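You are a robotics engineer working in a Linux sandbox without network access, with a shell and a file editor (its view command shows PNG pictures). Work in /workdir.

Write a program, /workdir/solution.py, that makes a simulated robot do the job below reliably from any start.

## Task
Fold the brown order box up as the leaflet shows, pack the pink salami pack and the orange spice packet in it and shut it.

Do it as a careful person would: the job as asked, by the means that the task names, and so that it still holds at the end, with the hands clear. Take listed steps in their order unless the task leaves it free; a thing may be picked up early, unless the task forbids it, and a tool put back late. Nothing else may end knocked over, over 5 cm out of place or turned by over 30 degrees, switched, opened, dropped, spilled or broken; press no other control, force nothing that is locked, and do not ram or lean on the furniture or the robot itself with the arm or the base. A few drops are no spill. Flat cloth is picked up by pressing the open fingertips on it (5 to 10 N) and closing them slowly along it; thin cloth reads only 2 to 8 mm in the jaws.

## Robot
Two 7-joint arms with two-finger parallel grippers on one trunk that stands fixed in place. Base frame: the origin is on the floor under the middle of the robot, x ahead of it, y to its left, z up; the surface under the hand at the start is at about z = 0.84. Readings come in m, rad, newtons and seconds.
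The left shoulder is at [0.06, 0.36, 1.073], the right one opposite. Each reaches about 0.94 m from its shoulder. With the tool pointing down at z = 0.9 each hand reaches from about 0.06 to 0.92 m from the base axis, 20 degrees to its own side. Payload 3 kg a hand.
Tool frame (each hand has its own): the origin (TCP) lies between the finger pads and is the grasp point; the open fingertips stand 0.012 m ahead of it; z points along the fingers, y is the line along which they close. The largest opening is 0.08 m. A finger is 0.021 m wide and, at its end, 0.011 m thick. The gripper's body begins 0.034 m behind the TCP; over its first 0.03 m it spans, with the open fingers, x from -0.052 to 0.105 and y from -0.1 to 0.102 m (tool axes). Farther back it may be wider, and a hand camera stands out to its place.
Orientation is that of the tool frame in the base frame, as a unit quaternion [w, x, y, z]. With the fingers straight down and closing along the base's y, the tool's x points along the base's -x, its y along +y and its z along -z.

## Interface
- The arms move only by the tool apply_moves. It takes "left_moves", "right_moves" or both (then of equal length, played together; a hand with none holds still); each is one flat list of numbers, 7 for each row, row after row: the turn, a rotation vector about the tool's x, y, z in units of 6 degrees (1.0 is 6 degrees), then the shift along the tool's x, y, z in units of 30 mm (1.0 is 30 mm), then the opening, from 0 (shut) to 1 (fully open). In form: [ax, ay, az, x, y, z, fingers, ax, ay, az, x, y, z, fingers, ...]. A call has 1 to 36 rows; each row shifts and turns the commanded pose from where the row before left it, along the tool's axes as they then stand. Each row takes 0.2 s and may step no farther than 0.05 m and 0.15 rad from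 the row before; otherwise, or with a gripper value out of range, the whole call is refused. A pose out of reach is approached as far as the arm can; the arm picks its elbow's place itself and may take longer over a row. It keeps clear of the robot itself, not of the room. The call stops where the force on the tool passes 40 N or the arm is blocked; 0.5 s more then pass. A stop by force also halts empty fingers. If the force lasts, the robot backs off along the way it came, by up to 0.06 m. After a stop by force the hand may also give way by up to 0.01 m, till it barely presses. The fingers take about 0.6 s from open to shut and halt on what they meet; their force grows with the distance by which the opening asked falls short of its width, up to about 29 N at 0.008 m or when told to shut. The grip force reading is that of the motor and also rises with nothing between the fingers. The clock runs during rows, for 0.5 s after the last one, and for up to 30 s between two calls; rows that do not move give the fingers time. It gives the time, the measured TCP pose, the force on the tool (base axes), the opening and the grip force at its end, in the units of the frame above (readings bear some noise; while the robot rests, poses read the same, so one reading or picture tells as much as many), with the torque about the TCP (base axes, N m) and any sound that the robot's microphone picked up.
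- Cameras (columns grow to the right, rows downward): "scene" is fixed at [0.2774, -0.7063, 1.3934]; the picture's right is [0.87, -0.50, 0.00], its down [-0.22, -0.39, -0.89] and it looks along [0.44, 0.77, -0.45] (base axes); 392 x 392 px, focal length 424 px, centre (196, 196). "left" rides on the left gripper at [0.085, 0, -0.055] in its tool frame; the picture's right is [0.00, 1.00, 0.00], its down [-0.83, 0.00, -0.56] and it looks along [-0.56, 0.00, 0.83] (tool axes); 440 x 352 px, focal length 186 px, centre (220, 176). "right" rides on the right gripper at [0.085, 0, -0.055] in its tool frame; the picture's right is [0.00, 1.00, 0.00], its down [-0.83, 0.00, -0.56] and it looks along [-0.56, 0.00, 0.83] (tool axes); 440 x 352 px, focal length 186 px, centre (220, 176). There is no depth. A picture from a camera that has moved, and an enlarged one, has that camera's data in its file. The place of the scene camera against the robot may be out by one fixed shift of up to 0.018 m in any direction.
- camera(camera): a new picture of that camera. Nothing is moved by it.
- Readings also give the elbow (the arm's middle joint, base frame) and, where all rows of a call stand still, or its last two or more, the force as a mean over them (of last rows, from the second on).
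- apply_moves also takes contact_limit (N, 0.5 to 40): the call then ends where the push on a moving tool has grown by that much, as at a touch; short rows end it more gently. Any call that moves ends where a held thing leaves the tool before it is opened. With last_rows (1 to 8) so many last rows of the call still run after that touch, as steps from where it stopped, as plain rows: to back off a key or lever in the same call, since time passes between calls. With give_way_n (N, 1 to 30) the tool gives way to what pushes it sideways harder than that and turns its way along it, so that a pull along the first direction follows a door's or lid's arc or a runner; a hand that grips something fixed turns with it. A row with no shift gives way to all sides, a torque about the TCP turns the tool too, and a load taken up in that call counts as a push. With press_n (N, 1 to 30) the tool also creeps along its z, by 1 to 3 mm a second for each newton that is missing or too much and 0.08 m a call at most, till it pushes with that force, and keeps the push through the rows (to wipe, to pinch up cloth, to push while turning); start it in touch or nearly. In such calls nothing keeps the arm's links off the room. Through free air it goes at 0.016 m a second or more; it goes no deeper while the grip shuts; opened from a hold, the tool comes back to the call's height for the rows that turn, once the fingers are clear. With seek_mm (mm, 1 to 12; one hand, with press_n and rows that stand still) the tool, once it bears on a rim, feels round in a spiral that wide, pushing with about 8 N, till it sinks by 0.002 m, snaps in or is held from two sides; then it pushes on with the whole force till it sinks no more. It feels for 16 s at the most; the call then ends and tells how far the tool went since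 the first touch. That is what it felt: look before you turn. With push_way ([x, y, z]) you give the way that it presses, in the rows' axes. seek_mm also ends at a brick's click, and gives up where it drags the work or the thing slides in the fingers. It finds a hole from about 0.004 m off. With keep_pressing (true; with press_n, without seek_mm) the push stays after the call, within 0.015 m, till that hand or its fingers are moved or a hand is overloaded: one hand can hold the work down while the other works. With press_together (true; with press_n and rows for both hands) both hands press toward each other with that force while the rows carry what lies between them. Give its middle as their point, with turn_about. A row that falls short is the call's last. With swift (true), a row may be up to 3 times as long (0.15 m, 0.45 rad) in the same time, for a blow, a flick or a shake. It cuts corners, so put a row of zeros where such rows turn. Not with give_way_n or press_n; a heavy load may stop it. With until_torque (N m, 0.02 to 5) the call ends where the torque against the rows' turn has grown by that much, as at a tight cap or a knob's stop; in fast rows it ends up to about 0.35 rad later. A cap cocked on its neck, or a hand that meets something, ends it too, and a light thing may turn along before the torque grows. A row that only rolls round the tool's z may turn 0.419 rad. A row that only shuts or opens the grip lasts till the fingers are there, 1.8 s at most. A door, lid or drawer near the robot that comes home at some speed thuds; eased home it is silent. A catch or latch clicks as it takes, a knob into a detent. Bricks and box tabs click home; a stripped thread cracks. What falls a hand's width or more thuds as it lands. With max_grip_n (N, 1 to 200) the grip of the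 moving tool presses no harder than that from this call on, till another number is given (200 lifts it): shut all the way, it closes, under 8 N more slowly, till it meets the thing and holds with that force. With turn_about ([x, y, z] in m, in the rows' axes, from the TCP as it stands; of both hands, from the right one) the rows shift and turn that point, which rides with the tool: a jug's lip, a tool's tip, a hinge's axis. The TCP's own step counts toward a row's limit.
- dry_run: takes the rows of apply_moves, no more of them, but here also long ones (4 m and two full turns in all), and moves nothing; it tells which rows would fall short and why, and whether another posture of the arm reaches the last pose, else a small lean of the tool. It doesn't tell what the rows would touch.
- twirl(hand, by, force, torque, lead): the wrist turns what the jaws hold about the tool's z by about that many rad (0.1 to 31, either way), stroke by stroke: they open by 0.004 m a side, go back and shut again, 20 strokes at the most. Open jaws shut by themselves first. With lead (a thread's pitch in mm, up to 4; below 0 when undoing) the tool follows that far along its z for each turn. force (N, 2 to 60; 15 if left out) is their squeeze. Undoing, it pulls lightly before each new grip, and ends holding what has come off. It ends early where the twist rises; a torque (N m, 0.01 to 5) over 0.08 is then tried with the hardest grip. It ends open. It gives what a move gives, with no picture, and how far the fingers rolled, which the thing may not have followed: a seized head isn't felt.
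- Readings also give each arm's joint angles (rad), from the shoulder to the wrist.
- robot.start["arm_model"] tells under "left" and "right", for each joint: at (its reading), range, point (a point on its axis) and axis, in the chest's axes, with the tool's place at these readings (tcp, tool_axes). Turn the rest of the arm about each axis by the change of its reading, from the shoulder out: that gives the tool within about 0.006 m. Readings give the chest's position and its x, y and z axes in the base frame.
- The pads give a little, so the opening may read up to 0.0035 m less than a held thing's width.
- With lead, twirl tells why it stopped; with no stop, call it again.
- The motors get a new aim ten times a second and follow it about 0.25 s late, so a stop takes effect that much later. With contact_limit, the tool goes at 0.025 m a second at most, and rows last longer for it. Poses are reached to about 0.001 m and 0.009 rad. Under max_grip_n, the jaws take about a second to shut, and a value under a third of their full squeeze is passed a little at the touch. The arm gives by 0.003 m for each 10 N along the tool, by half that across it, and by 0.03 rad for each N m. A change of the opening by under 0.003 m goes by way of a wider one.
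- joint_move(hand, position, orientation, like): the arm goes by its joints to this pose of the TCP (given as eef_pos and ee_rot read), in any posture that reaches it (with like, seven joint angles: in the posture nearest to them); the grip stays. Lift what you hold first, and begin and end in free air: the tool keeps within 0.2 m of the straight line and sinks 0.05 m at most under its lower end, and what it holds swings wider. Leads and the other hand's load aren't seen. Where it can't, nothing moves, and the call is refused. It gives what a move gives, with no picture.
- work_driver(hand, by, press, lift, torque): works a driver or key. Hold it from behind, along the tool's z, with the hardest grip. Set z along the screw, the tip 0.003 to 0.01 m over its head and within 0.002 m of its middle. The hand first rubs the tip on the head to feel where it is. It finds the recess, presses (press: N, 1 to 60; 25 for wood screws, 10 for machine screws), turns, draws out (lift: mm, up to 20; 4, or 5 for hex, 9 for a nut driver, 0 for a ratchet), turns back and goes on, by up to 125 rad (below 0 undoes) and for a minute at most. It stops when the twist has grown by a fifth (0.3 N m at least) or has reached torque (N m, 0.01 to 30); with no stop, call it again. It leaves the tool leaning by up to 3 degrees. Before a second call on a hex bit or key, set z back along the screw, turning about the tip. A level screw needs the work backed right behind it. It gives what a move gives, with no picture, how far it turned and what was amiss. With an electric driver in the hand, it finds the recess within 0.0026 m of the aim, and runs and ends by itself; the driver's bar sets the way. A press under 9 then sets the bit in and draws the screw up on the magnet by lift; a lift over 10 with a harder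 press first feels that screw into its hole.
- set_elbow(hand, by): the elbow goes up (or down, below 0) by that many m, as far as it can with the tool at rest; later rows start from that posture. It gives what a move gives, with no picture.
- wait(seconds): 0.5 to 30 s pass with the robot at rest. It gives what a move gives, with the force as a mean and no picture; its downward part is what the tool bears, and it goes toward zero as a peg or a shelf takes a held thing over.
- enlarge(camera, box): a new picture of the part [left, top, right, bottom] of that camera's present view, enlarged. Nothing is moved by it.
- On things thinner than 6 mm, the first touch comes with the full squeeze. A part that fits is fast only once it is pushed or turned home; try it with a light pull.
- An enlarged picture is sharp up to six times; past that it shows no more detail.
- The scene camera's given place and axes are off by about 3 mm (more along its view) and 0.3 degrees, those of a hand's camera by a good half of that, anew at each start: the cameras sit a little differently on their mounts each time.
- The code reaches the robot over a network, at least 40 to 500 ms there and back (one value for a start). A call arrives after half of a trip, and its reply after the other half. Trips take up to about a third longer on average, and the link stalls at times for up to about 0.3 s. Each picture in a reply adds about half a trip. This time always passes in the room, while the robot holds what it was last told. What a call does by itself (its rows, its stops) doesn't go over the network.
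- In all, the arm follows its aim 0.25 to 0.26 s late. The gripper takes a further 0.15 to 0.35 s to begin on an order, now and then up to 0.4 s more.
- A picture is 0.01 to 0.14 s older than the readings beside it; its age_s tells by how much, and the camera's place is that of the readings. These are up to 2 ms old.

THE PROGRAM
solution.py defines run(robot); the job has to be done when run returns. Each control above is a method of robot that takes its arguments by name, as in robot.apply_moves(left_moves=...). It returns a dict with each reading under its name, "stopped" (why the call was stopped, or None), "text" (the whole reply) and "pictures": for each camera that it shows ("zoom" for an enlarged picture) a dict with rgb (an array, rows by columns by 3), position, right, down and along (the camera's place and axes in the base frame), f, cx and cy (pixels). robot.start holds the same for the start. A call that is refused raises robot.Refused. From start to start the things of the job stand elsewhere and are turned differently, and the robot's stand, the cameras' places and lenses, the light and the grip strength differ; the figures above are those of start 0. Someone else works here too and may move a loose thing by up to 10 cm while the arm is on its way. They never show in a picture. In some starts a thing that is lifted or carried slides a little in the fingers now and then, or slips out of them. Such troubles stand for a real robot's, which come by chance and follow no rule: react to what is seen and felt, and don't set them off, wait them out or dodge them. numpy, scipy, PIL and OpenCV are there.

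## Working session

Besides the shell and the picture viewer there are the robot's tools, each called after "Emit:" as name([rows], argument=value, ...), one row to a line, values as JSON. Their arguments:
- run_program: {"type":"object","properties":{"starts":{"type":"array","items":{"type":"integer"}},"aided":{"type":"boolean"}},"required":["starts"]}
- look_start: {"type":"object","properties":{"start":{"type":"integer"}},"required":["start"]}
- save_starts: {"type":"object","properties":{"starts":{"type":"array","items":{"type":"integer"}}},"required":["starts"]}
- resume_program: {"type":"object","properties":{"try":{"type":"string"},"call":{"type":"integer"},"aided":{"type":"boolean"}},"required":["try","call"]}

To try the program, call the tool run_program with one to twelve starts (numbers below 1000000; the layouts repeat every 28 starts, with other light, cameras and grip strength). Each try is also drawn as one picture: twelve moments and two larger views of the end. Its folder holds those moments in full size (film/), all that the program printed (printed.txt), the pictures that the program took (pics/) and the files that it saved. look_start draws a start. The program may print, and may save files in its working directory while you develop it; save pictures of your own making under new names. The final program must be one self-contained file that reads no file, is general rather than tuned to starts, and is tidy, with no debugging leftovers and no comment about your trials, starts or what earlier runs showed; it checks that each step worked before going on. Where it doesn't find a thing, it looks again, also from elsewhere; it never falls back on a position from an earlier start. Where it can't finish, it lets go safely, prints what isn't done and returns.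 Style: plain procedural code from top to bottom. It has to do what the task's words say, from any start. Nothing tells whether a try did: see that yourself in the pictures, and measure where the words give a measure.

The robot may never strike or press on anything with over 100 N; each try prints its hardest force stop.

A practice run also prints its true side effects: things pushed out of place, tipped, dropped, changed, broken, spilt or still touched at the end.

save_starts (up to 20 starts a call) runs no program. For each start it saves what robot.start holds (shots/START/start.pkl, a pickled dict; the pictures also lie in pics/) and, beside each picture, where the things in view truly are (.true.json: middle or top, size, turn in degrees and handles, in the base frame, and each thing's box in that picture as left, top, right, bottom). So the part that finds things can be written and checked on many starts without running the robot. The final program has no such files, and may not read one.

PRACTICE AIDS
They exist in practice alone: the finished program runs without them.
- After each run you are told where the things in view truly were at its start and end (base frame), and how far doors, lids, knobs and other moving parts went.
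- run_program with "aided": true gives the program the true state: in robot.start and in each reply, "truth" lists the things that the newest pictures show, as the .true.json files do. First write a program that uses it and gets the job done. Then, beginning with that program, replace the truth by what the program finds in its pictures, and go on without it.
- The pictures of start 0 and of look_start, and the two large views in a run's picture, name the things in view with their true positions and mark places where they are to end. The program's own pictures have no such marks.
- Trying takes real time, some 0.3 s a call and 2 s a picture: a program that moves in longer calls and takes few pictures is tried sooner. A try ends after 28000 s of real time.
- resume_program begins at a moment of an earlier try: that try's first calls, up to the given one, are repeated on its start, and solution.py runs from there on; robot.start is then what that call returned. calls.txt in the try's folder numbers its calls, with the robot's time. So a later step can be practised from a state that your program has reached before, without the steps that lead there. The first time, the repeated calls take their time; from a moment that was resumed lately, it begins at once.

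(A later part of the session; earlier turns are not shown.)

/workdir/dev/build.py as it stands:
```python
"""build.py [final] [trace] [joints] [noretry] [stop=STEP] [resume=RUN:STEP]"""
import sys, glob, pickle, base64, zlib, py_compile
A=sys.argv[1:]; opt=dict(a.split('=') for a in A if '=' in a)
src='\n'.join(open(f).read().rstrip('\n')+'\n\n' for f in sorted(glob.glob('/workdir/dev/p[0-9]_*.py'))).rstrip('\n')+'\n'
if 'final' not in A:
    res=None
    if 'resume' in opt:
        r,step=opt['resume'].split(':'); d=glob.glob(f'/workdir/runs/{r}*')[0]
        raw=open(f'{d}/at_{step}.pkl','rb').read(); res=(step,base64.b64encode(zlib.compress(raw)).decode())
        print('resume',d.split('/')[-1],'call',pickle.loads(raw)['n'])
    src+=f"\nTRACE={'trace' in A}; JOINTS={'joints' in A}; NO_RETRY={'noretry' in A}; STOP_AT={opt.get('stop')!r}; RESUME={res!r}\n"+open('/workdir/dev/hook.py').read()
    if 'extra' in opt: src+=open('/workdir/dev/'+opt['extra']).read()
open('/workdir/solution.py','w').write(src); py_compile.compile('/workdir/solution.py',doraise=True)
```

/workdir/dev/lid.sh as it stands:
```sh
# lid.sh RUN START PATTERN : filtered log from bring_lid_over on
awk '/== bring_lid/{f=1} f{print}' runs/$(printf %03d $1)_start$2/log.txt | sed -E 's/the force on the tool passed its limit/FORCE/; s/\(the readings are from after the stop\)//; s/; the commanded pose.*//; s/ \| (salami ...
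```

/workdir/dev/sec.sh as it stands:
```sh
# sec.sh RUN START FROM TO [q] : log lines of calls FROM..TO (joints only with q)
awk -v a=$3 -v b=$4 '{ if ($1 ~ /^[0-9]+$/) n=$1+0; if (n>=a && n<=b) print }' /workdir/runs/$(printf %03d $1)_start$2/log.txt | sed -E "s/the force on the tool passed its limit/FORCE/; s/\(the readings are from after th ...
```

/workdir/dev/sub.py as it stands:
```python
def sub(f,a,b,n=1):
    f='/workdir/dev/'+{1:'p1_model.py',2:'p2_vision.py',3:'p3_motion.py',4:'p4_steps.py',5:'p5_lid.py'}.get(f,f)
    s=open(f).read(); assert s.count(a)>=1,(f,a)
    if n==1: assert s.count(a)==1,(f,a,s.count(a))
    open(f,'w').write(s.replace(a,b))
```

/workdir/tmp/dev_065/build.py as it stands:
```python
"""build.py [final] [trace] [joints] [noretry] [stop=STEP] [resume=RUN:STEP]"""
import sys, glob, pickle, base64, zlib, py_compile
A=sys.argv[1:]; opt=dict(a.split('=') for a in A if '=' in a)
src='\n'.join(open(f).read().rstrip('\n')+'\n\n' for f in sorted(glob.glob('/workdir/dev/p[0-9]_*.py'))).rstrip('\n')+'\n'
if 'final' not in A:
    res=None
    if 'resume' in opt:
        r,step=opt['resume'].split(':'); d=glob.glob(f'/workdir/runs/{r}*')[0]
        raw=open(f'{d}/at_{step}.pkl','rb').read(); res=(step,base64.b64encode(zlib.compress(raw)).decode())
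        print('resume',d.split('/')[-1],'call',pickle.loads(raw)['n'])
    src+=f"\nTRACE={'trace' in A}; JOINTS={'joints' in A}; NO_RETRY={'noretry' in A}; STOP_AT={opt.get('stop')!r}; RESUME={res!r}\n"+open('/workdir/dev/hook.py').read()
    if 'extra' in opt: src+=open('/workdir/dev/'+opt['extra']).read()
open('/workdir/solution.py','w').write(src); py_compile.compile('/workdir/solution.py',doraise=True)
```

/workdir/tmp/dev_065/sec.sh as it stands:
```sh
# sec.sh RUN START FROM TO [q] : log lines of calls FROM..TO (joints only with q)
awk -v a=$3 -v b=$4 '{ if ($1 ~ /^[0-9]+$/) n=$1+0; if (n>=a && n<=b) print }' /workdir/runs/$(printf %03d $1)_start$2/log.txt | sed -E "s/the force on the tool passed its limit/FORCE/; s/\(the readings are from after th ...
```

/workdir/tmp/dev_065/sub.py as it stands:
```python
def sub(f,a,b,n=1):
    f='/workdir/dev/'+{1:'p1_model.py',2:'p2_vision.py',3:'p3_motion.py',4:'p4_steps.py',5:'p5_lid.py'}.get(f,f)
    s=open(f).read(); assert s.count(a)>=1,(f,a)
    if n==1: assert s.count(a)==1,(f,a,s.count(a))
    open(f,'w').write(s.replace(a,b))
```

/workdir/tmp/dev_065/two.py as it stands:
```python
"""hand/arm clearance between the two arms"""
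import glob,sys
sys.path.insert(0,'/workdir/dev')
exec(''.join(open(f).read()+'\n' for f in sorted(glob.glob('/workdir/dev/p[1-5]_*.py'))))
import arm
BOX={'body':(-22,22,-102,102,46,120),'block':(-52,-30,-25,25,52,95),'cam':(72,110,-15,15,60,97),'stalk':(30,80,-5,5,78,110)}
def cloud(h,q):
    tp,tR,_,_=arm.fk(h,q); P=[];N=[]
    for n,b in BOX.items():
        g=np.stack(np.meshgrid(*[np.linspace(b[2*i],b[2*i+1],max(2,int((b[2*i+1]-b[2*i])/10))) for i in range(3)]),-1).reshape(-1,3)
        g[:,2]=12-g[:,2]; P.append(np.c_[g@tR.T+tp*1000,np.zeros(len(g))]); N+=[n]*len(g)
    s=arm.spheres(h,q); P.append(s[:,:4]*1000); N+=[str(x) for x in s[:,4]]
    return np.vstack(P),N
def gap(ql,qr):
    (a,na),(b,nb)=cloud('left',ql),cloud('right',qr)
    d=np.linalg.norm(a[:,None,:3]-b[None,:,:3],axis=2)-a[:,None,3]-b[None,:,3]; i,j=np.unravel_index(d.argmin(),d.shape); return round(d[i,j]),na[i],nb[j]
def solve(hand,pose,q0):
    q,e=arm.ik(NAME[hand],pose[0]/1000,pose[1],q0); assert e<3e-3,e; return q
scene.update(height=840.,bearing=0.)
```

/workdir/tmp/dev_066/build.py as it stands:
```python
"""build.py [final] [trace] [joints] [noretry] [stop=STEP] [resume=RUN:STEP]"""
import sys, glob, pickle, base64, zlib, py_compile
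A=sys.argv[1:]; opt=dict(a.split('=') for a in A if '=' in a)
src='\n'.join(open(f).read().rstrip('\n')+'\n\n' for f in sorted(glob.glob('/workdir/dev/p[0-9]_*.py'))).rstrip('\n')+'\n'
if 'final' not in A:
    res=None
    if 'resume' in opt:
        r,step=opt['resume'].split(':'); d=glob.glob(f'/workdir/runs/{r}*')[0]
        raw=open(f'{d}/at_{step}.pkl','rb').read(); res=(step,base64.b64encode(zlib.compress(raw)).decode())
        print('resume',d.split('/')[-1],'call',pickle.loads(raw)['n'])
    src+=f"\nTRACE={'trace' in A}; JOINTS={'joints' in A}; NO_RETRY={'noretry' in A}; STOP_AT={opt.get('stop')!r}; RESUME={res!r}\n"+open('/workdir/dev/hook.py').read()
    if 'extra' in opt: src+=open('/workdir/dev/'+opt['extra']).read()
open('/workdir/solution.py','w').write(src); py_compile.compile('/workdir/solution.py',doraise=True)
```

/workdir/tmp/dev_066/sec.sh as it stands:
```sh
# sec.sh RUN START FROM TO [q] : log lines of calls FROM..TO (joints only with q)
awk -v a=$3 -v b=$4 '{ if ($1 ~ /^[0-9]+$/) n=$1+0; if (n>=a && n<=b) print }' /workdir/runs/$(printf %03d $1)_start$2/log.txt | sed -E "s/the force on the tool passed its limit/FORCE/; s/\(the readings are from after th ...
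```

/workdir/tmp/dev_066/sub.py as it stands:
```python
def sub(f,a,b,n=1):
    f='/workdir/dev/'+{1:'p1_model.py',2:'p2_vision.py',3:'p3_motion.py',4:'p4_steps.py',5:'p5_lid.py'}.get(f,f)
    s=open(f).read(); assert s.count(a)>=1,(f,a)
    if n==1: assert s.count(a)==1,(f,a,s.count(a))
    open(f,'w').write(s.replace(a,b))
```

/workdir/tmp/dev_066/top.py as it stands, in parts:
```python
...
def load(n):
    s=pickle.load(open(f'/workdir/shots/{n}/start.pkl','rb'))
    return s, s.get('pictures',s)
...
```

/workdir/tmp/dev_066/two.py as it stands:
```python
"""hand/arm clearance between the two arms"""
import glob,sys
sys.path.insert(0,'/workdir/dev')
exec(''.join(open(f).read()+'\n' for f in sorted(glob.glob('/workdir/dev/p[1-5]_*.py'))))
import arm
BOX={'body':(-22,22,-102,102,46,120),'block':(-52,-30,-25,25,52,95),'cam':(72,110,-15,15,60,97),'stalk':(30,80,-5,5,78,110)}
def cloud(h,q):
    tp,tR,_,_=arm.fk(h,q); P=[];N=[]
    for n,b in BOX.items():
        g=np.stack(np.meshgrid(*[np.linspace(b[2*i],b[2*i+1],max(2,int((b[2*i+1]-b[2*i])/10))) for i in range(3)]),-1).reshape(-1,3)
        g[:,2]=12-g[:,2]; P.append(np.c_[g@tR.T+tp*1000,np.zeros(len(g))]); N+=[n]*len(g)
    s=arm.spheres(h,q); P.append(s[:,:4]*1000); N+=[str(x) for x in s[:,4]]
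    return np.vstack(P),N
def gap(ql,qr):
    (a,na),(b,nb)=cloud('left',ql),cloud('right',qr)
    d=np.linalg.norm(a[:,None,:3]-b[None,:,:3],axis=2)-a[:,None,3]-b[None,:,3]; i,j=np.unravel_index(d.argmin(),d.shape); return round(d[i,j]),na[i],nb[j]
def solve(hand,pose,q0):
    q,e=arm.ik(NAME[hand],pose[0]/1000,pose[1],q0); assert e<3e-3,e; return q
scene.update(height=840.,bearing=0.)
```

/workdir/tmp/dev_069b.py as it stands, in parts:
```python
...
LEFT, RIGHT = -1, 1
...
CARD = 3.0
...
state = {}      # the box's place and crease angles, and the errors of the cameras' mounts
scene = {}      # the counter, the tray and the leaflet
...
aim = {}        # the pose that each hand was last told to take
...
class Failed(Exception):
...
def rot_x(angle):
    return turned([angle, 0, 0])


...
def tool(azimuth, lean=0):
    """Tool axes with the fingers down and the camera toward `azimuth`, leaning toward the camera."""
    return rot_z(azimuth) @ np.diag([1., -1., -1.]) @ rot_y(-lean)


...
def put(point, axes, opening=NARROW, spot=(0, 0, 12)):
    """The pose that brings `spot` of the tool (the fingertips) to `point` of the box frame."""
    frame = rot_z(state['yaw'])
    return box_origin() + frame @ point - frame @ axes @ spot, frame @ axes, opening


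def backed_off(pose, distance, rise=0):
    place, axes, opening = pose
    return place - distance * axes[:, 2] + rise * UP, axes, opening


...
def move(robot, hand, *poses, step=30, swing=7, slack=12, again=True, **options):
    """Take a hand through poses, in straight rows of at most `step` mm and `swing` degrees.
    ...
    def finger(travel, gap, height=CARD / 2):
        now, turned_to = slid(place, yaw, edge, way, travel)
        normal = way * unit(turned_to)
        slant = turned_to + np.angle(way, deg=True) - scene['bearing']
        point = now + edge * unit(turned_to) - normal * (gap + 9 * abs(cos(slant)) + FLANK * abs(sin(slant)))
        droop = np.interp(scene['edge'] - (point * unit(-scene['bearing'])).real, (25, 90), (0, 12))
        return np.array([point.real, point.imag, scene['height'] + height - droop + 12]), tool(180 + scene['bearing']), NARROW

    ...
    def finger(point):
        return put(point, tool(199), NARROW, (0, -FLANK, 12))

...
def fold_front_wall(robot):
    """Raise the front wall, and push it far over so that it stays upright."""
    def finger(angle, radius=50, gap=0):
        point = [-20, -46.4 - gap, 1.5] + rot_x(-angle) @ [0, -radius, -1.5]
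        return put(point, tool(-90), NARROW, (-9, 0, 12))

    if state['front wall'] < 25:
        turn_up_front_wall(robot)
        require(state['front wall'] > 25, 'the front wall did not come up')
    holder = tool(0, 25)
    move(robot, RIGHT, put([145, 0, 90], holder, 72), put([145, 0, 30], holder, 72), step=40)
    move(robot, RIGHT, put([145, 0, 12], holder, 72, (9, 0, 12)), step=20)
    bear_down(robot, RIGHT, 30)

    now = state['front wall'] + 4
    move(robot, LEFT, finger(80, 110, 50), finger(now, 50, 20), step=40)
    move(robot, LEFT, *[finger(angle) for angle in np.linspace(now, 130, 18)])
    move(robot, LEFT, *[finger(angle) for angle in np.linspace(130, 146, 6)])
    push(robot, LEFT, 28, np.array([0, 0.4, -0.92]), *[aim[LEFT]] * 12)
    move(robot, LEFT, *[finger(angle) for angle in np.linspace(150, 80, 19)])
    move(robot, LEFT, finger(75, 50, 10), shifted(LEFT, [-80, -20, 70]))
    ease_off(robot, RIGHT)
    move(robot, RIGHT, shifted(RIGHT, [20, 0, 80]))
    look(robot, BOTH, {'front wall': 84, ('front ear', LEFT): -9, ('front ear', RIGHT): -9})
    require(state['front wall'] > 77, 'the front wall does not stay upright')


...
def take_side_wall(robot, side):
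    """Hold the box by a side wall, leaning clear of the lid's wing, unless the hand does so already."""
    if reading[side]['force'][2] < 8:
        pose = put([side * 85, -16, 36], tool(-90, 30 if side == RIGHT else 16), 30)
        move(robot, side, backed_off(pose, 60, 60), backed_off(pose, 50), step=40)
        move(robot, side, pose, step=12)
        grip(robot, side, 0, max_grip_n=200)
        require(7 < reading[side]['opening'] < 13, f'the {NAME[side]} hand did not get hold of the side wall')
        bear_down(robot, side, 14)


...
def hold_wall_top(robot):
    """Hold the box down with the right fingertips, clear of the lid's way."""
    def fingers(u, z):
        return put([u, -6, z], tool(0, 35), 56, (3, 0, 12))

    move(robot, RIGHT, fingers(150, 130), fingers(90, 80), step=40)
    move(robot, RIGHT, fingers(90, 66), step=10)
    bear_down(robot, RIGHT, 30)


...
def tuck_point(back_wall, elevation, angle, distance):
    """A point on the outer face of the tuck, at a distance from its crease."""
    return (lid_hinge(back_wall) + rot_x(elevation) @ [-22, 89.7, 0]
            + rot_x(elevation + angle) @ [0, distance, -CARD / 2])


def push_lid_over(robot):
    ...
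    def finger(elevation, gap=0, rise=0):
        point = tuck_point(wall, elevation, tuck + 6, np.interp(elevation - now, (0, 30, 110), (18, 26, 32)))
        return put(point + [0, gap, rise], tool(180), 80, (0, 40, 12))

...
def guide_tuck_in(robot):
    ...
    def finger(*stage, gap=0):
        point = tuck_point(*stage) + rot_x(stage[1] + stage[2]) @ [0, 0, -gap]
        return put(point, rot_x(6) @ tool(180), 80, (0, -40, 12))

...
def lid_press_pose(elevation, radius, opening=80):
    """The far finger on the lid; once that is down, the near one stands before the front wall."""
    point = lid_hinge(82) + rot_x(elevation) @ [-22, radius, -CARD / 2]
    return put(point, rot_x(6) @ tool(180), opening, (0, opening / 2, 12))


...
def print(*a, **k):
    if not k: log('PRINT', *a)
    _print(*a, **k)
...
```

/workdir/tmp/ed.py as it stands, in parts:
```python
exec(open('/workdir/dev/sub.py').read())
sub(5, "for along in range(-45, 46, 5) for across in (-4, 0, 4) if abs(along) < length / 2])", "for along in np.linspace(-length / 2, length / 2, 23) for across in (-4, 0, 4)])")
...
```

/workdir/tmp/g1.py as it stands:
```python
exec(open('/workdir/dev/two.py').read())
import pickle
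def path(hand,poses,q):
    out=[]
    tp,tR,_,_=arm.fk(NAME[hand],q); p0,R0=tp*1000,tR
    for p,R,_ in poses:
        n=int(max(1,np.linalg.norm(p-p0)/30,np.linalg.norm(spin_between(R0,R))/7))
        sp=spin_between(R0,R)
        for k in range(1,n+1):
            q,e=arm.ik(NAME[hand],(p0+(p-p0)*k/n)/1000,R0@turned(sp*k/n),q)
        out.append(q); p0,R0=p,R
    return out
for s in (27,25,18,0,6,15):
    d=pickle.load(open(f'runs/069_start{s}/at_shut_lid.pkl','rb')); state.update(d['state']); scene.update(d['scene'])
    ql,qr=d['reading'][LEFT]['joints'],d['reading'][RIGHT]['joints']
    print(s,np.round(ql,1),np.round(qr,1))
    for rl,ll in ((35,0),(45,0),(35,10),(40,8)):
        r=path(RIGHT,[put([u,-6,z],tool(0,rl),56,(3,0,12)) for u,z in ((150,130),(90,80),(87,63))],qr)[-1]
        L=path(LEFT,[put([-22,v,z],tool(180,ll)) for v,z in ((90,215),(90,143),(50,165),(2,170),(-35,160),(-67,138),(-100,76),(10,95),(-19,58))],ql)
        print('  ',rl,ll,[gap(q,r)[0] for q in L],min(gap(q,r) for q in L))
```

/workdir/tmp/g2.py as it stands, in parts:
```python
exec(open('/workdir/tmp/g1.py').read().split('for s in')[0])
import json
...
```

```bash
cd /workdir; grep -v -E "go_near|swing_to" runs/070_start27/log.txt | cut -c1-170
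```

```text
== lean_test call 0 t=0 real 0s
## variant 585 174 35 0
 5 lean_test:1706 R 87,-5,82.2 F1,1,-0 w56.0 q0.5,0.5,0.2,1.9,0.8,0.6,-1.6 | 
 6 lean_test:1707 R 84,-5,64.5 F-0,0,-1 w56.0 q0.5,0.5,0.2,1.9,0.8,0.5,-1.6 | 
 7 lean_test:1713 L -22,89,216.7 F-1,0,1 w80.0 q0.0,0.3,0.3,1.7,-0.1,1.1,-1.2 | 
 8 lean_test:1714 L -22,89,145.5 F-0,-0,0 w80.0 q-0.2,0.4,0.5,1.8,-0.2,1.0,-1.1 | 
 9 lean_test:1716 L -21,4,171.8 F-1,-1,-1 w80.0 q-0.4,0.1,0.8,2.1,-0.1,1.0,-1.2 | 
     right [ 0.5  0.5  0.2  1.9  0.8  0.5 -1.6] [-0.  1. -0.]
 10 lean_test:1716 L -23,-69,139.0 F-1,-0,1 w80.0 q-0.4,-0.1,0.7,2.4,0.1,0.8,-1.3 | 
     right [ 0.5  0.5  0.2  1.9  0.8  0.5 -1.6] [-1.  1. -0.]
 11 lean_test:1716 L -23,-97,73.7 F0,-0,1 w80.0 q-0.4,-0.0,0.8,2.5,0.0,0.6,-1.2 | 
     right [ 0.5  0.5  0.2  1.9  0.8  0.5 -1.6] [ 0. -0.  0.]
 12 lean_test:1716 L -21,-35,161.7 F-0,-1,0 w80.0 q-0.4,-0.0,0.7,2.3,0.0,0.9,-1.2 | 
     right [ 0.5  0.5  0.2  1.9  0.8  0.5 -1.6] [-1.  0.  0.]
 13 lean_test:1718 L -21,-36,202.6 F-1,-0,-0 w80.0 q-0.4,-0.1,0.7,2.2,0.1,1.0,-1.3 | 
 14 lean_test:1719 R 153,-5,152.4 F0,-0,-1 w56.0 q0.4,0.3,0.2,2.0,0.8,0.7,-1.6 | 
## variant 585 174 40 10
 19 lean_test:1706 R 89,-7,78.3 F0,-0,-0 w56.0 q0.4,0.5,0.2,1.9,1.0,0.6,-1.8 | 
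 20 lean_test:1707 R 83,-7,65.7 F0,-0,1 w56.0 q0.4,0.5,0.2,1.9,1.0,0.5,-1.8 | 
 21 lean_test:1713 L -21,87,214.9 F0,0,1 w80.0 q-0.3,0.3,0.6,1.8,0.0,1.1,-1.3 | 
 22 lean_test:1714 L -23,91,147.1 F0,0,-0 w80.0 q-0.3,0.4,0.6,1.9,-0.0,0.9,-1.3 | 
 23 lean_test:1716 L -22,2,171.7 F-0,-0,0 w80.0 q-0.3,0.0,0.6,2.2,0.2,0.9,-1.4 | 
     right [ 0.4  0.5  0.2  1.9  1.   0.5 -1.8] [ 0.  1. -0.]
 24 lean_test:1716 L -20,-66,139.4 F0,-0,-1 w80.0 q-0.3,-0.1,0.6,2.4,0.3,0.8,-1.5 | 
     right [ 0.4  0.5  0.2  1.9  1.   0.5 -1.8] [-0. -0. -0.]
 25 lean_test:1716 L -21,-102,74.4 F0,-0,-0 w80.0 q-0.3,-0.1,0.6,2.6,0.4,0.6,-1.5 | 
     right [ 0.4  0.5  0.2  1.9  1.   0.5 -1.8] [0. 0. 0.]
 26 lean_test:1716 L -24,-32,162.0 F0,-1,0 w80.0 q-0.3,-0.0,0.6,2.3,0.2,0.9,-1.4 | 
     right [ 0.4  0.5  0.2  1.9  1.   0.5 -1.8] [ 0. -0.  0.]
 27 lean_test:1718 L -21,-37,203.3 F1,1,0 w80.0 q-0.3,-0.1,0.6,2.2,0.3,1.0,-1.4 | 
 28 lean_test:1719 R 155,-5,156.5 F-0,-0,-0 w56.0 q0.3,0.2,0.2,2.0,0.9,0.7,-1.7 | 
## variant 588 194 35 0
 33 lean_test:1706 R 90,-10,81.9 F0,0,1 w55.9 q0.5,0.5,0.2,1.9,0.8,0.5,-1.5 | 
 34 lean_test:1707 R 83,-4,63.7 F1,-0,-1 w55.9 q0.5,0.5,0.2,1.9,0.8,0.5,-1.6 | 
 35 lean_test:1713 L -24,90,217.2 F-0,0,0 w80.0 q-0.1,0.3,0.4,1.7,-0.1,1.2,-1.3 | 
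 36 lean_test:1714 L -20,87,146.2 F1,0,0 w80.0 q-0.1,0.3,0.4,1.8,-0.2,1.0,-1.2 | 
 37 lean_test:1716 L -22,2,170.5 F-0,-1,0 w80.0 q-0.3,0.1,0.6,2.1,-0.0,1.0,-1.3 | 
     right [ 0.5  0.5  0.2  1.9  0.8  0.5 -1.6] [ 0. -0. -0.]
 38 lean_test:1716 L -20,-68,138.9 F-1,0,0 w80.0 q-0.3,-0.1,0.6,2.4,0.1,0.8,-1.3 | 
     right [ 0.5  0.5  0.2  1.9  0.8  0.5 -1.6] [ 0. -1. -1.]
 39 lean_test:1716 L -24,-100,73.9 F0,1,0 w80.0 q-0.3,-0.0,0.6,2.5,0.0,0.6,-1.3 | 
     right [ 0.5  0.5  0.2  1.9  0.8  0.5 -1.6] [-0.  0. -0.]
 40 lean_test:1716 L -24,-34,161.3 F0,1,-0 w80.0 q-0.3,-0.0,0.5,2.3,0.0,0.9,-1.3 | 
     right [ 0.5  0.5  0.2  1.9  0.8  0.5 -1.6] [ 0.  0. -1.]
 41 lean_test:1718 L -21,-35,202.0 F-1,1,-0 w80.0 q-0.3,-0.1,0.5,2.2,0.1,1.0,-1.3 | 
 42 lean_test:1719 R 152,-3,151.9 F0,-0,-1 w55.9 q0.4,0.3,0.2,2.0,0.8,0.7,-1.6 | 
## variant 588 194 40 10
 47 lean_test:1706 R 87,-5,80.8 F1,-0,-0 w56.1 q0.4,0.5,0.3,1.9,0.9,0.5,-1.7 | 
 48 lean_test:1707 R 85,-6,65.3 F-0,-0,-0 w56.1 q0.4,0.5,0.3,1.9,1.0,0.5,-1.7 | 
 49 lean_test:1713 L -22,89,218.2 F0,0,1 w80.0 q-0.2,0.3,0.5,1.8,0.1,1.1,-1.4 | 
 50 lean_test:1714 L -22,87,144.7 F1,-1,0 w80.0 q-0.2,0.3,0.4,1.9,0.1,0.9,-1.4 | 
 51 lean_test:1716 L -20,3,167.0 F0,-1,0 w80.0 q-0.2,0.1,0.4,2.2,0.2,0.9,-1.5 | 
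     right [ 0.4  0.5  0.3  1.9  1.   0.5 -1.7] [1. 0. 0.]
 52 lean_test:1716 L -23,-68,138.8 F-0,0,1 w80.0 q-0.2,-0.1,0.4,2.4,0.3,0.8,-1.5 | 
     right [ 0.4  0.5  0.3  1.9  1.   0.5 -1.7] [ 1. -0.  0.]
 53 lean_test:1716 L -23,-100,74.3 F0,-0,0 w80.0 q-0.2,-0.1,0.4,2.6,0.3,0.6,-1.6 | 
     right [ 0.4  0.5  0.3  1.9  1.   0.5 -1.7] [-1. -1.  0.]
 54 lean_test:1716 L -23,-35,162.3 F0,0,0 w80.0 q-0.2,-0.1,0.4,2.3,0.2,0.9,-1.5 | 
     right [ 0.4  0.5  0.3  1.9  1.   0.5 -1.7] [ 0. -0. -0.]
 55 lean_test:1718 L -24,-38,203.0 F-1,-0,-1 w80.0 q-0.2,-0.1,0.4,2.3,0.3,1.0,-1.5 | 
 56 lean_test:1719 R 156,-8,154.7 F-0,-0,-1 w56.1 q0.3,0.3,0.2,2.0,0.9,0.7,-1.7 | 
PRINT The box is folded, packed and shut.
== end call 56 t=122.3 real 200s
```

```bash
cd /workdir; for s in 27 9; do sed -n '/== bring_lid_over/,/press_lid_down/p' runs/067_start$s/log.txt | sed -E 's/ \|.*(!!|$)/ \1/' | cut -c1-130 | head -34; done; grep -B3 -A3 leant runs/066_start2/log.txt | sed -E 's/\| salami.*!!/!!/' | cut -c1-330
```

```text
== bring_lid_over call 739 t=972.4 real 2447s
 740 go_near:570 L -177,21,348.8 F-1,1,0 w80.2 q-0.5,-0.0,0.3,1.8,0.4,1.4,-1.8 
 743 go_near:570 R 174,21,344.3 F-1,-1,0 w80.0 q0.4,0.1,0.1,1.6,0.3,1.2,-1.1 
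 FIT29 lr 586,173,-91.1 FW=87 BW=83 L=-38 TF=47 LW=94 RW=94 cov0.95 mis0.18 2.3s 
 747 hold_wall_top:1386 R 94,-5,85.5 F0,0,0 w56.0 q0.5,0.4,0.2,1.9,0.8,0.6,-1.6 
 749 hold_wall_top:1387 R 86,-9,66.9 F-0,-0,-1 w56.0 q0.5,0.5,0.2,1.9,0.9,0.5,-1.6 
 751 bear_down:532 R 86,-9,64.2 F2,-7,24 w56.2 q0.5,0.5,0.2,1.9,0.9,0.5,-1.7 
 753 push_lid_over:1411 L -23,90,216.1 F-1,0,-0 w80.2 q-0.2,0.3,0.5,1.7,-0.1,1.1,-1.2 
 755 push_lid_over:1412 L -22,92,140.6 F-1,0,0 w80.2 q-0.1,0.4,0.5,1.8,-0.2,1.0,-1.2 
 757 push_lid_over:1414 L -23,4,169.4 F0,1,1 w80.3 q-0.2,0.1,0.5,2.1,-0.1,1.0,-1.3 
 759 push_lid_over:1414 L -22,-66,139.6 F-1,-0,2 w80.2 q-0.2,-0.1,0.5,2.4,0.0,0.8,-1.3 
 761 push_lid_over:1414 L -22,-98,73.7 F1,-2,3 w79.5 q-0.1,-0.0,0.5,2.5,0.0,0.6,-1.2 
 763 push_lid_over:1414 L -22,-34,160.0 F-1,-0,-0 w79.7 q-0.2,-0.0,0.5,2.2,0.0,0.9,-1.3 
 765 push_lid_over:1415 L -23,-35,198.3 F0,-1,-2 w79.7 q-0.2,-0.1,0.5,2.2,0.0,1.0,-1.3 
 767 ease_off:538 R 87,-7,63.5 F0,4,8 w55.9 q0.5,0.5,0.2,1.9,0.9,0.5,-1.6 
 769 leave_wall_top:1393 R 154,-10,148.9 F0,-0,-0 w56.1 q0.4,0.2,0.2,2.1,0.8,0.7,-1.6 
 771 go_near:570 L -181,20,349.3 F-0,-0,0 w79.7 q-0.3,-0.0,0.2,1.8,0.4,1.4,-1.8 
 774 go_near:570 R 177,21,349.6 F1,-0,-0 w80.1 q0.4,0.2,0.1,1.6,0.3,1.2,-1.1 
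 FIT30 lr 587,174,-91.0 FW=87 BW=86 L=25 TF=58 LW=95 RW=94 cov0.94 mis0.23 1.9s 
== shut_lid call 777 t=1019.5 real 2546s
 778 hold_wall_top:1386 R 89,-3,81.4 F-0,0,-0 w56.2 q0.5,0.5,0.2,1.9,0.8,0.5,-1.6 
 780 hold_wall_top:1387 R 88,-6,68.0 F0,1,-0 w56.2 q0.5,0.5,0.2,1.9,0.9,0.5,-1.6 
 782 bear_down:532 R 87,-6,62.8 F1,-6,23 w56.0 q0.5,0.5,0.2,1.9,0.9,0.5,-1.7 
 784 guide_tuck_in:1436 L -18,21,170.3 F1,-0,0 w79.7 q-0.1,0.1,0.4,2.1,-0.1,0.8,-1.2 
 786 guide_tuck_in:1437 L -22,13,94.3 F1,-3,2 w79.8 q-0.5,0.2,0.8,2.2,-0.3,0.7,-1.1 
 788 guide_tuck_in:1439 L -21,6,71.2 F-1,-2,2 w79.8 q-0.5,0.3,0.8,2.2,-0.4,0.6,-1.0 
 790 sink_tuck:1452 L -22,4,71.2 F1,-1,1 w76.3 q-0.5,0.3,0.8,2.3,-0.4,0.6,-1.0 
 792 sink_tuck:1452 L -23,1,71.9 F-1,-1,1 w73.5 q-0.5,0.3,0.8,2.3,-0.4,0.6,-1.0 
 794 sink_tuck:1452 L -23,-1,71.6 F-1,-1,2 w69.6 q-0.5,0.3,0.8,2.3,-0.4,0.6,-1.0 
 796 sink_tuck:1452 L -23,-4,71.8 F1,0,3 w66.7 q-0.5,0.3,0.8,2.3,-0.4,0.6,-1.0 
 798 sink_tuck:1452 L -23,-6,74.7 F-0,-3,1 w62.1 q-0.5,0.2,0.8,2.3,-0.3,0.6,-1.0 
PRINT shut_lid: the left hand was stopped: stopped in row 1 (left hand): the held thing left the tool; the commanded pose is now t
 800 ease_off:538 L -23,-6,75.0 F-0,-3,1 w62.1 q-0.5,0.2,0.8,2.3,-0.3,0.6,-1.0 
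 802 let_go:1486 L -23,-4,74.8 F-0,-1,1 w78.5 q-0.5,0.2,0.8,2.3,-0.3,0.6,-1.0 
== bring_lid_over call 699 t=709.4 real 1920s
 700 go_near:570 L -177,20,348.3 F-0,-0,-1 w80.0 q0.5,-0.0,-0.7,1.8,0.4,1.5,-1.8 
 703 go_near:570 R 176,19,350.4 F-0,1,-0 w79.7 q0.5,0.3,0.1,1.5,0.3,1.2,-1.1 
 FIT26 lr 588,228,-89.1 FW=88 BW=81 L=-38 TF=50 LW=91 RW=90 cov0.95 mis0.21 1.9s 
 707 hold_wall_top:1386 R 90,-5,79.8 F-0,-0,-0 w55.7 q0.5,0.6,0.3,1.8,0.7,0.5,-1.5 
 709 hold_wall_top:1387 R 88,-6,68.2 F1,-0,1 w55.7 q0.5,0.6,0.3,1.8,0.7,0.5,-1.5 
 711 bear_down:532 R 87,-5,63.6 F2,-5,22 w55.2 q0.5,0.6,0.3,1.8,0.7,0.5,-1.5 
 713 push_lid_over:1411 L -22,95,210.8 F0,0,0 w80.0 q0.7,0.3,-0.6,1.7,0.2,1.2,-1.5 
 715 push_lid_over:1412 L -23,94,140.5 F1,1,-0 w80.0 q0.6,0.4,-0.5,1.8,0.2,1.0,-1.5 
 717 push_lid_over:1414 L -23,6,170.0 F-0,1,-0 w80.0 q0.7,0.1,-0.5,2.1,0.0,1.0,-1.4 
 719 push_lid_over:1414 L -22,-66,137.0 F0,1,1 w80.0 q0.7,-0.1,-0.5,2.4,-0.1,0.8,-1.3 
 721 push_lid_over:1414 L -22,-96,72.4 F0,-2,2 w79.8 q0.7,-0.1,-0.5,2.6,-0.0,0.6,-1.3 
 723 push_lid_over:1414 L -23,-34,158.7 F1,-1,0 w79.9 q0.7,-0.1,-0.5,2.3,-0.0,0.9,-1.3 
 725 push_lid_over:1415 L -23,-34,199.3 F-1,-0,-1 w79.9 q0.7,-0.1,-0.5,2.2,-0.1,1.0,-1.3 
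 727 ease_off:538 R 89,-4,62.0 F1,1,10 w55.8 q0.5,0.6,0.3,1.8,0.7,0.5,-1.5 
 729 leave_wall_top:1393 R 156,-6,147.7 F-0,-0,-0 w55.8 q0.4,0.3,0.3,1.9,0.7,0.7,-1.5 
 731 go_near:570 L -176,20,349.7 F-0,0,-2 w79.9 q0.5,-0.0,-0.7,1.8,0.3,1.5,-1.8 
 734 go_near:570 R 178,20,348.3 F1,0,-1 w79.6 q0.4,0.3,0.2,1.4,0.3,1.2,-1.1 
 FIT27 lr 589,229,-89.1 FW=89 BW=83 L=33 TF=55 LW=92 RW=90 cov0.93 mis0.27 3.1s 
== shut_lid call 737 t=743.5 real 2004s
 738 hold_wall_top:1386 R 88,-7,83.2 F0,-1,0 w55.6 q0.5,0.6,0.3,1.8,0.7,0.5,-1.4 
 740 hold_wall_top:1387 R 89,-7,69.2 F-1,-0,1 w55.6 q0.5,0.6,0.3,1.8,0.7,0.5,-1.5 
 742 bear_down:532 R 87,-7,63.0 F2,-5,22 w55.5 q0.4,0.6,0.3,1.8,0.7,0.5,-1.5 
 744 guide_tuck_in:1436 L -21,18,166.8 F-1,0,0 w79.9 q0.6,0.0,-0.4,2.2,-0.0,0.8,-1.3 
 746 guide_tuck_in:1437 L -22,11,96.0 F1,-2,2 w79.9 q-0.8,0.2,1.0,2.3,-0.4,0.7,-1.1 
 748 guide_tuck_in:1439 L -22,4,72.5 F-1,-2,2 w79.9 q-0.7,0.3,0.9,2.3,-0.4,0.6,-1.0 
 750 sink_tuck:1452 L -22,1,72.8 F0,-2,1 w76.2 q-0.8,0.3,0.9,2.3,-0.4,0.6,-1.0 
 752 sink_tuck:1452 L -22,-1,72.1 F-1,-2,1 w73.5 q-0.8,0.3,1.0,2.3,-0.4,0.6,-1.1 
 754 sink_tuck:1452 L -22,-4,72.9 F-1,-1,1 w69.7 q-0.8,0.3,1.0,2.3,-0.4,0.6,-1.0 
 756 sink_tuck:1452 L -22,-6,73.8 F-1,1,2 w66.7 q-0.8,0.2,1.0,2.3,-0.4,0.6,-1.1 
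 758 sink_tuck:1452 L -22,-8,73.9 F-2,1,5 w62.7 q-0.8,0.2,1.0,2.3,-0.4,0.6,-1.1 
 760 sink_tuck:1453 L -22,-17,72.2 F-0,0,0 w79.8 q-0.8,0.2,1.0,2.4,-0.4,0.6,-1.1 
 762 press_lid_down:1458 L -22,-21,63.2 F-2,2,6 w79.8 q-0.8,0.2,1.0,2.4,-0.4,0.5,-1.0 
 751 push_lid_over:1371 L -22,91,143.8 F0,-1,0 w80.0  | FW=88 BW=83 L=-39 TF=46 LW=94 RW=94 | box -1,1,1 | salami [-1.9 11.7 12.1] -0 t0 | spice [-2.8  7.7 29.1] -0 t0
 753 push_lid_over:1373 L -22,3,171.6 F1,0,1 w80.0  | FW=88 BW=83 L=-2 TF=60 LW=94 RW=94 | box -1,1,1 | salami [-1.9 11.7 12.1] -0 t0 | spice [-2.8  7.7 29.1] -0 t0
 755 push_lid_over:1373 L -23,-67,139.2 F-1,-0,1 w80.0  | FW=88 BW=84 L=34 TF=68 LW=94 RW=94 | box -1,1,1 | salami [-1.9 11.7 12.1] -0 t0 | spice [-2.8  7.7 29.1] -0 t0
 757 push_lid_over:1373 L -23,-71,135.1 F-1,0,1 w80.0  | FW=88 BW=84 L=35 TF=72 LW=94 RW=94 | box -2,2,-0 !! ['the left forearm leant on something, up to 18 N', 'stopped in row 4 (right hand): the force on the tool passed its limit at 40 N (the readings are from after the stop) (forearm on the other arm); the commanded pose is n
 759 push_lid_over:1373 L -23,-71,135.5 F-0,-1,1 w80.0  | FW=88 BW=84 L=35 TF=72 LW=94 RW=94 | box -2,2,-0 !! ['stopped in row 1 (left hand): the arm was blocked (forearm on the other arm); the commanded pose is now the measured one']
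PRINT bring_lid_over: the left hand was stopped: stopped in row 1 (left hand): the arm was blocked (forearm on the other arm); the commanded pose is now the measured one
 761 ease_off:504 L -23,-70,135.5 F-0,-0,2 w80.0  | FW=88 BW=84 L=35 TF=72 LW=94 RW=94 | box -2,2,-0 | salami [-2.9 12.7 12.1] -1 t0 | spice [-3.8  8.6 29.1] -0 t0
```

```bash
cd /workdir; cat > tmp/g3.py <<'E'
exec(open('/workdir/tmp/g1.py').read().split('for s in')[0])
def record(fn,*a):
    P=[]
    g=globals(); keep={k:g[k] for k in ('move','pinch','grip')}
    def mv(robot,hand,*poses,**k):
        P.extend(poses); aim[hand]=poses[-1]
    g.update(move=mv,pinch=lambda *a:None,grip=lambda *a,**k:None)
    fn(None,*a); g.update(keep); return P
for s in (8,25,27,10):
    d=pickle.load(open(f'runs/069_start{s}/at_prepare_left_wing.pkl','rb')); state.update(d['state']); scene.update(d['scene'])
    ql,qr=d['reading'][LEFT]['joints'],d['reading'][RIGHT]['joints']
    P=record(fold_wing,LEFT); L=path(LEFT,P,ql)
    P2=record(fold_tuck); L2=path(LEFT,P2,ql)
    print(s,round(state['x']),round(state['y']))
    for lean,v in ((30,-16),(20,-16),(38,-16),(45,-16),(38,-22)):
        pose=put([85,v,36],tool(-90,lean),30)
        r=path(RIGHT,[backed_off(pose,60,60),pose],qr)[-1]
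        G=[gap(q,r) for q in L[10::2]]; G2=[gap(q,r) for q in L2[::3]]
        print('  ',lean,v,np.round(r,1),[g[0] for g in G],min(G),'| tuck',min(G2))
    pose=put([87,-6,63],tool(0,40),56,(3,0,12)); r=path(RIGHT,[backed_off(pose,60,60),pose],qr)[-1]
    G=[gap(q,r) for q in L[10::2]]; print('   top',[g[0] for g in G],min(G))
E
python3 tmp/g3.py; sh dev/sec.sh 69 8 626 652 | sed -E 's/LFE.*RIW=[0-9]+//' | cut -c1-170
```

```text
8 582 216
   30 -16 [ 0.7  0.6  0.1  1.8 -0.9  0.5  1.5] [104, 114, 105, 95, 83, 66, 59, 60, 33, 71, 36, 18, 40, 67, 152] (18, 'cam', 'body') | tuck (41, 'body', 'body')
   20 -16 [ 0.6  0.6  0.2  1.8 -0.6  0.6  1.2] [104, 107, 94, 85, 70, 50, 39, 40, 13, 53, 35, 18, 38, 61, 129] (13, '5.7', '7.0') | tuck (31, 'body', 'body')
   38 -16 [ 0.7  0.6  0.1  1.8 -1.2  0.5  1.8] [107, 123, 115, 105, 96, 82, 74, 74, 58, 72, 40, 22, 44, 69, 174] (22, 'cam', 'body') | tuck (48, 'body', 'body')
   45 -16 [ 0.8  0.6  0.1  1.8 -1.4  0.6  2. ] [111, 131, 123, 114, 107, 94, 87, 83, 61, 75, 48, 28, 51, 74, 192] (28, 'cam', 'body') | tuck (53, 'body', 'body')
   38 -22 [ 0.7  0.6  0.1  1.8 -1.2  0.5  1.8] [108, 126, 118, 108, 100, 86, 79, 79, 60, 73, 43, 25, 47, 70, 177] (25, 'cam', 'body') | tuck (53, 'body', 'body')
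   top [187, 200, 183, 165, 146, 125, 105, 85, 65, 93, 65, 36, 67, 95, 213] (36, 'body', 'block')
25 589 192
   30 -16 [ 0.8  0.6 -0.1  1.9 -0.8  0.4  1.5] [105, 116, 107, 97, 85, 70, 62, 64, 35, 71, 37, 19, 40, 67, 154] (19, 'cam', 'body') | tuck (45, 'body', 'body')
   20 -16 [ 0.8  0.6 -0.   1.8 -0.5  0.5  1.1] [104, 107, 96, 86, 72, 53, 42, 44, 12, 56, 35, 19, 39, 65, 131] (12, '5.7', '7.0') | tuck (35, 'body', 'body')
   38 -16 [ 0.9  0.6 -0.1  1.9 -1.1  0.4  1.8] [108, 125, 117, 107, 99, 85, 78, 78, 60, 73, 42, 24, 46, 70, 176] (24, 'cam', 'body') | tuck (51, 'body', 'body')
   45 -16 [ 0.9  0.6 -0.1  1.9 -1.4  0.5  2. ] [112, 133, 125, 116, 110, 97, 90, 85, 62, 75, 50, 31, 53, 75, 193] (31, 'cam', 'body') | tuck (57, 'body', 'body')
   38 -22 [ 0.9  0.5 -0.1  1.9 -1.1  0.4  1.8] [109, 128, 119, 110, 102, 89, 82, 81, 60, 73, 45, 28, 48, 71, 179] (28, 'cam', 'body') | tuck (56, 'body', 'body')
   top [187, 201, 183, 165, 146, 125, 105, 85, 65, 92, 65, 38, 67, 95, 193] (38, 'body', 'block')
27 585 176
   30 -16 [ 0.8  0.5 -0.1  1.9 -0.9  0.4  1.5] [104, 115, 106, 96, 84, 68, 61, 62, 37, 71, 37, 18, 40, 67, 153] (18, 'cam', 'body') | tuck (43, 'body', 'body')
   20 -16 [ 0.7  0.5  0.   1.9 -0.5  0.5  1.1] [104, 107, 95, 86, 71, 52, 41, 43, 19, 55, 35, 19, 38, 63, 130] (19, '5.7', '7.0') | tuck (34, 'body', 'body')
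   38 -16 [ 0.8  0.5 -0.1  1.9 -1.2  0.4  1.8] [107, 124, 116, 106, 98, 83, 77, 76, 59, 72, 41, 23, 45, 70, 175] (23, 'cam', 'body') | tuck (50, 'body', 'body')
   45 -16 [ 0.8  0.5 -0.1  1.9 -1.5  0.5  2. ] [111, 132, 124, 115, 109, 96, 89, 84, 62, 75, 49, 30, 52, 75, 193] (30, 'cam', 'body') | tuck (56, 'body', 'body')
   38 -22 [ 0.8  0.5 -0.1  2.  -1.2  0.4  1.8] [108, 127, 119, 109, 101, 88, 81, 80, 60, 73, 44, 27, 47, 71, 178] (27, 'cam', 'body') | tuck (55, 'body', 'body')
   top [187, 201, 183, 165, 146, 125, 105, 85, 65, 92, 65, 37, 67, 95, 190] (37, 'body', 'block')
10 618 120
   30 -16 [ 0.8  0.5 -0.2  2.  -0.8  0.3  1.4] [105, 115, 106, 96, 85, 69, 62, 63, 52, 71, 37, 18, 40, 67, 153] (18, 'cam', 'body') | tuck (44, 'body', 'body')
   20 -16 [ 0.7  0.5 -0.1  2.  -0.4  0.4  1. ] [104, 107, 95, 86, 71, 52, 41, 43, 42, 56, 35, 19, 38, 64, 130] (19, 'cam', 'body') | tuck (34, 'body', 'body')
   38 -16 [ 0.8  0.5 -0.2  2.  -1.2  0.3  1.8] [107, 124, 116, 106, 98, 84, 77, 77, 59, 72, 42, 23, 45, 70, 175] (23, 'cam', 'body') | tuck (50, 'body', 'body')
   45 -16 [ 0.8  0.5 -0.2  2.  -1.5  0.4  2.1] [111, 133, 124, 116, 109, 96, 89, 84, 62, 75, 49, 30, 52, 75, 193] (30, 'cam', 'body') | tuck (56, 'body', 'body')
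   38 -22 [ 0.8  0.5 -0.2  2.  -1.2  0.3  1.8] [109, 127, 119, 109, 102, 88, 82, 81, 60, 73, 45, 27, 48, 71, 179] (27, 'cam', 'body') | tuck (55, 'body', 'body')
   top [187, 201, 183, 165, 146, 125, 105, 85, 65, 92, 65, 37, 67, 95, 183] (37, 'body', 'block')
 626 bear_down:535 R 83,-17,37.2 F2,0,13 w8.9  | FW=87 BW=84 L=-47 | box -2,-2,-0
 628 go_near:573 L -176,20,348.5 F0,-1,-1 w79.9  | FW=87 BW=84 L=-47 | box -2,-2,-0
 FIT25 l 581,218,-87.8 FW=87 BW=85 L=-48 m0.16 || err 1.3,0.0,0.2 
 632 fold_wing:1270 L -149,66,84.7 F-0,-0,1 w79.9  | FW=87 BW=84 | box -0,-1,-0
 634 fold_wing:1271 L -111,64,71.1 F-0,-1,1 w79.9  | FW=87 BW=84 | box -0,-1,-0
 636 fold_wing:1272 L -105,53,104.2 F-1,2,-1 w32.6  | FW=87 BW=87 LW=7 | box -0,-2,-0
 638 fold_wing:1274 L -105,65,106.6 F-0,-0,-0 w23.6  | FW=87 BW=87 LW=3 | box -0,-1,-0
 640 pinch:545 L -104,64,106.9 F0,-0,0 w2.3  | FW=87 BW=87 | box -0,-1,-0
 642 fold_wing:1276 L -77,55,116.7 F-3,2,2 w2.0  | FW=87 L=-31 TF=-1 LW=90 | box -1,-1,-0 !! ['the right wrist leant on something, up to 10 N']
 644 fold_wing:1277 L -77,56,116.7 F-1,-0,-0 w12.3  | FW=87 L=-31 TF=-1 LW=85 | box -1,-1,-0 !! ['the right wrist leant on something, up to 11 N']
 646 fold_wing:1278 L -32,73,121.1 F-2,-1,-0 w56.1  | FW=87 BW=84 L=-48 TF=-1 LW=134 | box -0,0,-1 !! ['the right wrist leant on something, up to 8 N']
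 648 fold_wing:1279 L -13,90,92.4 F-2,-0,2 w56.1  | FW=87 BW=84 L=-71 TF=-1 LW=172 | box -0,0,-1
 650 fold_wing:1280 L -56,67,127.1 F0,1,0 w55.7  | FW=87 BW=84 L=-46 TF=-1 LW=93 | box -1,-0,-1
 652 fold_wing:1281 L -66,39,164.2 F0,0,0 w55.7  | FW=87 BW=84 L=-46 TF=-1 LW=93 | box -1,-0,-1
```

```bash
cd /workdir; python3 - <<'E'
exec(open('/workdir/dev/sub.py').read())
sub(4,"pose = put([side * 85, -16, 36], tool(-90, 30 if side == RIGHT else 16), 30)","pose = put([85, -14, 38], tool(-90, 38), 30) if side == RIGHT else put([-85, -16, 36], tool(-90, 16), 30)")
sub(4,'"""Hold the box by a side wall, leaning clear of the lid\'s wing, unless the hand does so already."""','"""Hold the box by a side wall, leaning clear of the wing and the other arm, unless the hand does so already."""')
sub(4,"now = state['front wall'] + 4\n","now = np.interp(state['front wall'], (40, 90), (20, 90))\n")
sub(4,"move(robot, LEFT, finger(80, 110, 50), finger(now, 50, 20), step=40)\n    move(robot, LEFT, *[finger(angle) for angle in np.linspace(now, 130, 18)])",
      "move(robot, LEFT, finger(80, 110, 50), finger(now, 50, 14), step=40)\n    move(robot, LEFT, *[finger(angle) for angle in np.linspace(now, 130, 22)], step=8)")
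sub(5,"return put([u, -6, z], tool(0, 35), 56, (3, 0, 12))","return put([u, -6, z], tool(0, 40), 56, (3, 0, 12))")
sub(5,"clear of the lid's way.","clear of the lid and of the other arm.")
sub(5,"rot_x(elevation) @ [-22, 89.7, 0]","rot_x(elevation) @ [-30, 89.7, 0]")
sub(5,"return put(point + [0, gap, rise], tool(180), 80, (0, 40, 12))","return put(point + [0, gap, rise], tool(180, 10), 80, (9, 40, 12))")
sub(5,"return put(point, rot_x(6) @ tool(180), 80, (0, -40, 12))","return put(point, rot_x(6) @ tool(180, 10), 80, (9, -40, 12))")
sub(5,"[-22, radius, -CARD / 2]\n    return put(point, rot_x(6) @ tool(180), opening, (0, opening / 2, 12))","[-30, radius, -CARD / 2]\n    return put(point, rot_x(6) @ tool(180, 10), opening, (9, opening / 2, 12))")
E
python3 dev/build.py joints; cp -r dev tmp/dev_071; ls runs | sed -E 's/.*start//' | sort -n | uniq | tr '\n' ' '
```

```text
0 1 2 3 4 5 6 7 8 9 10 11 12 13 14 15 16 17 18 19 20 21 22 23 24 25 26 27 
```

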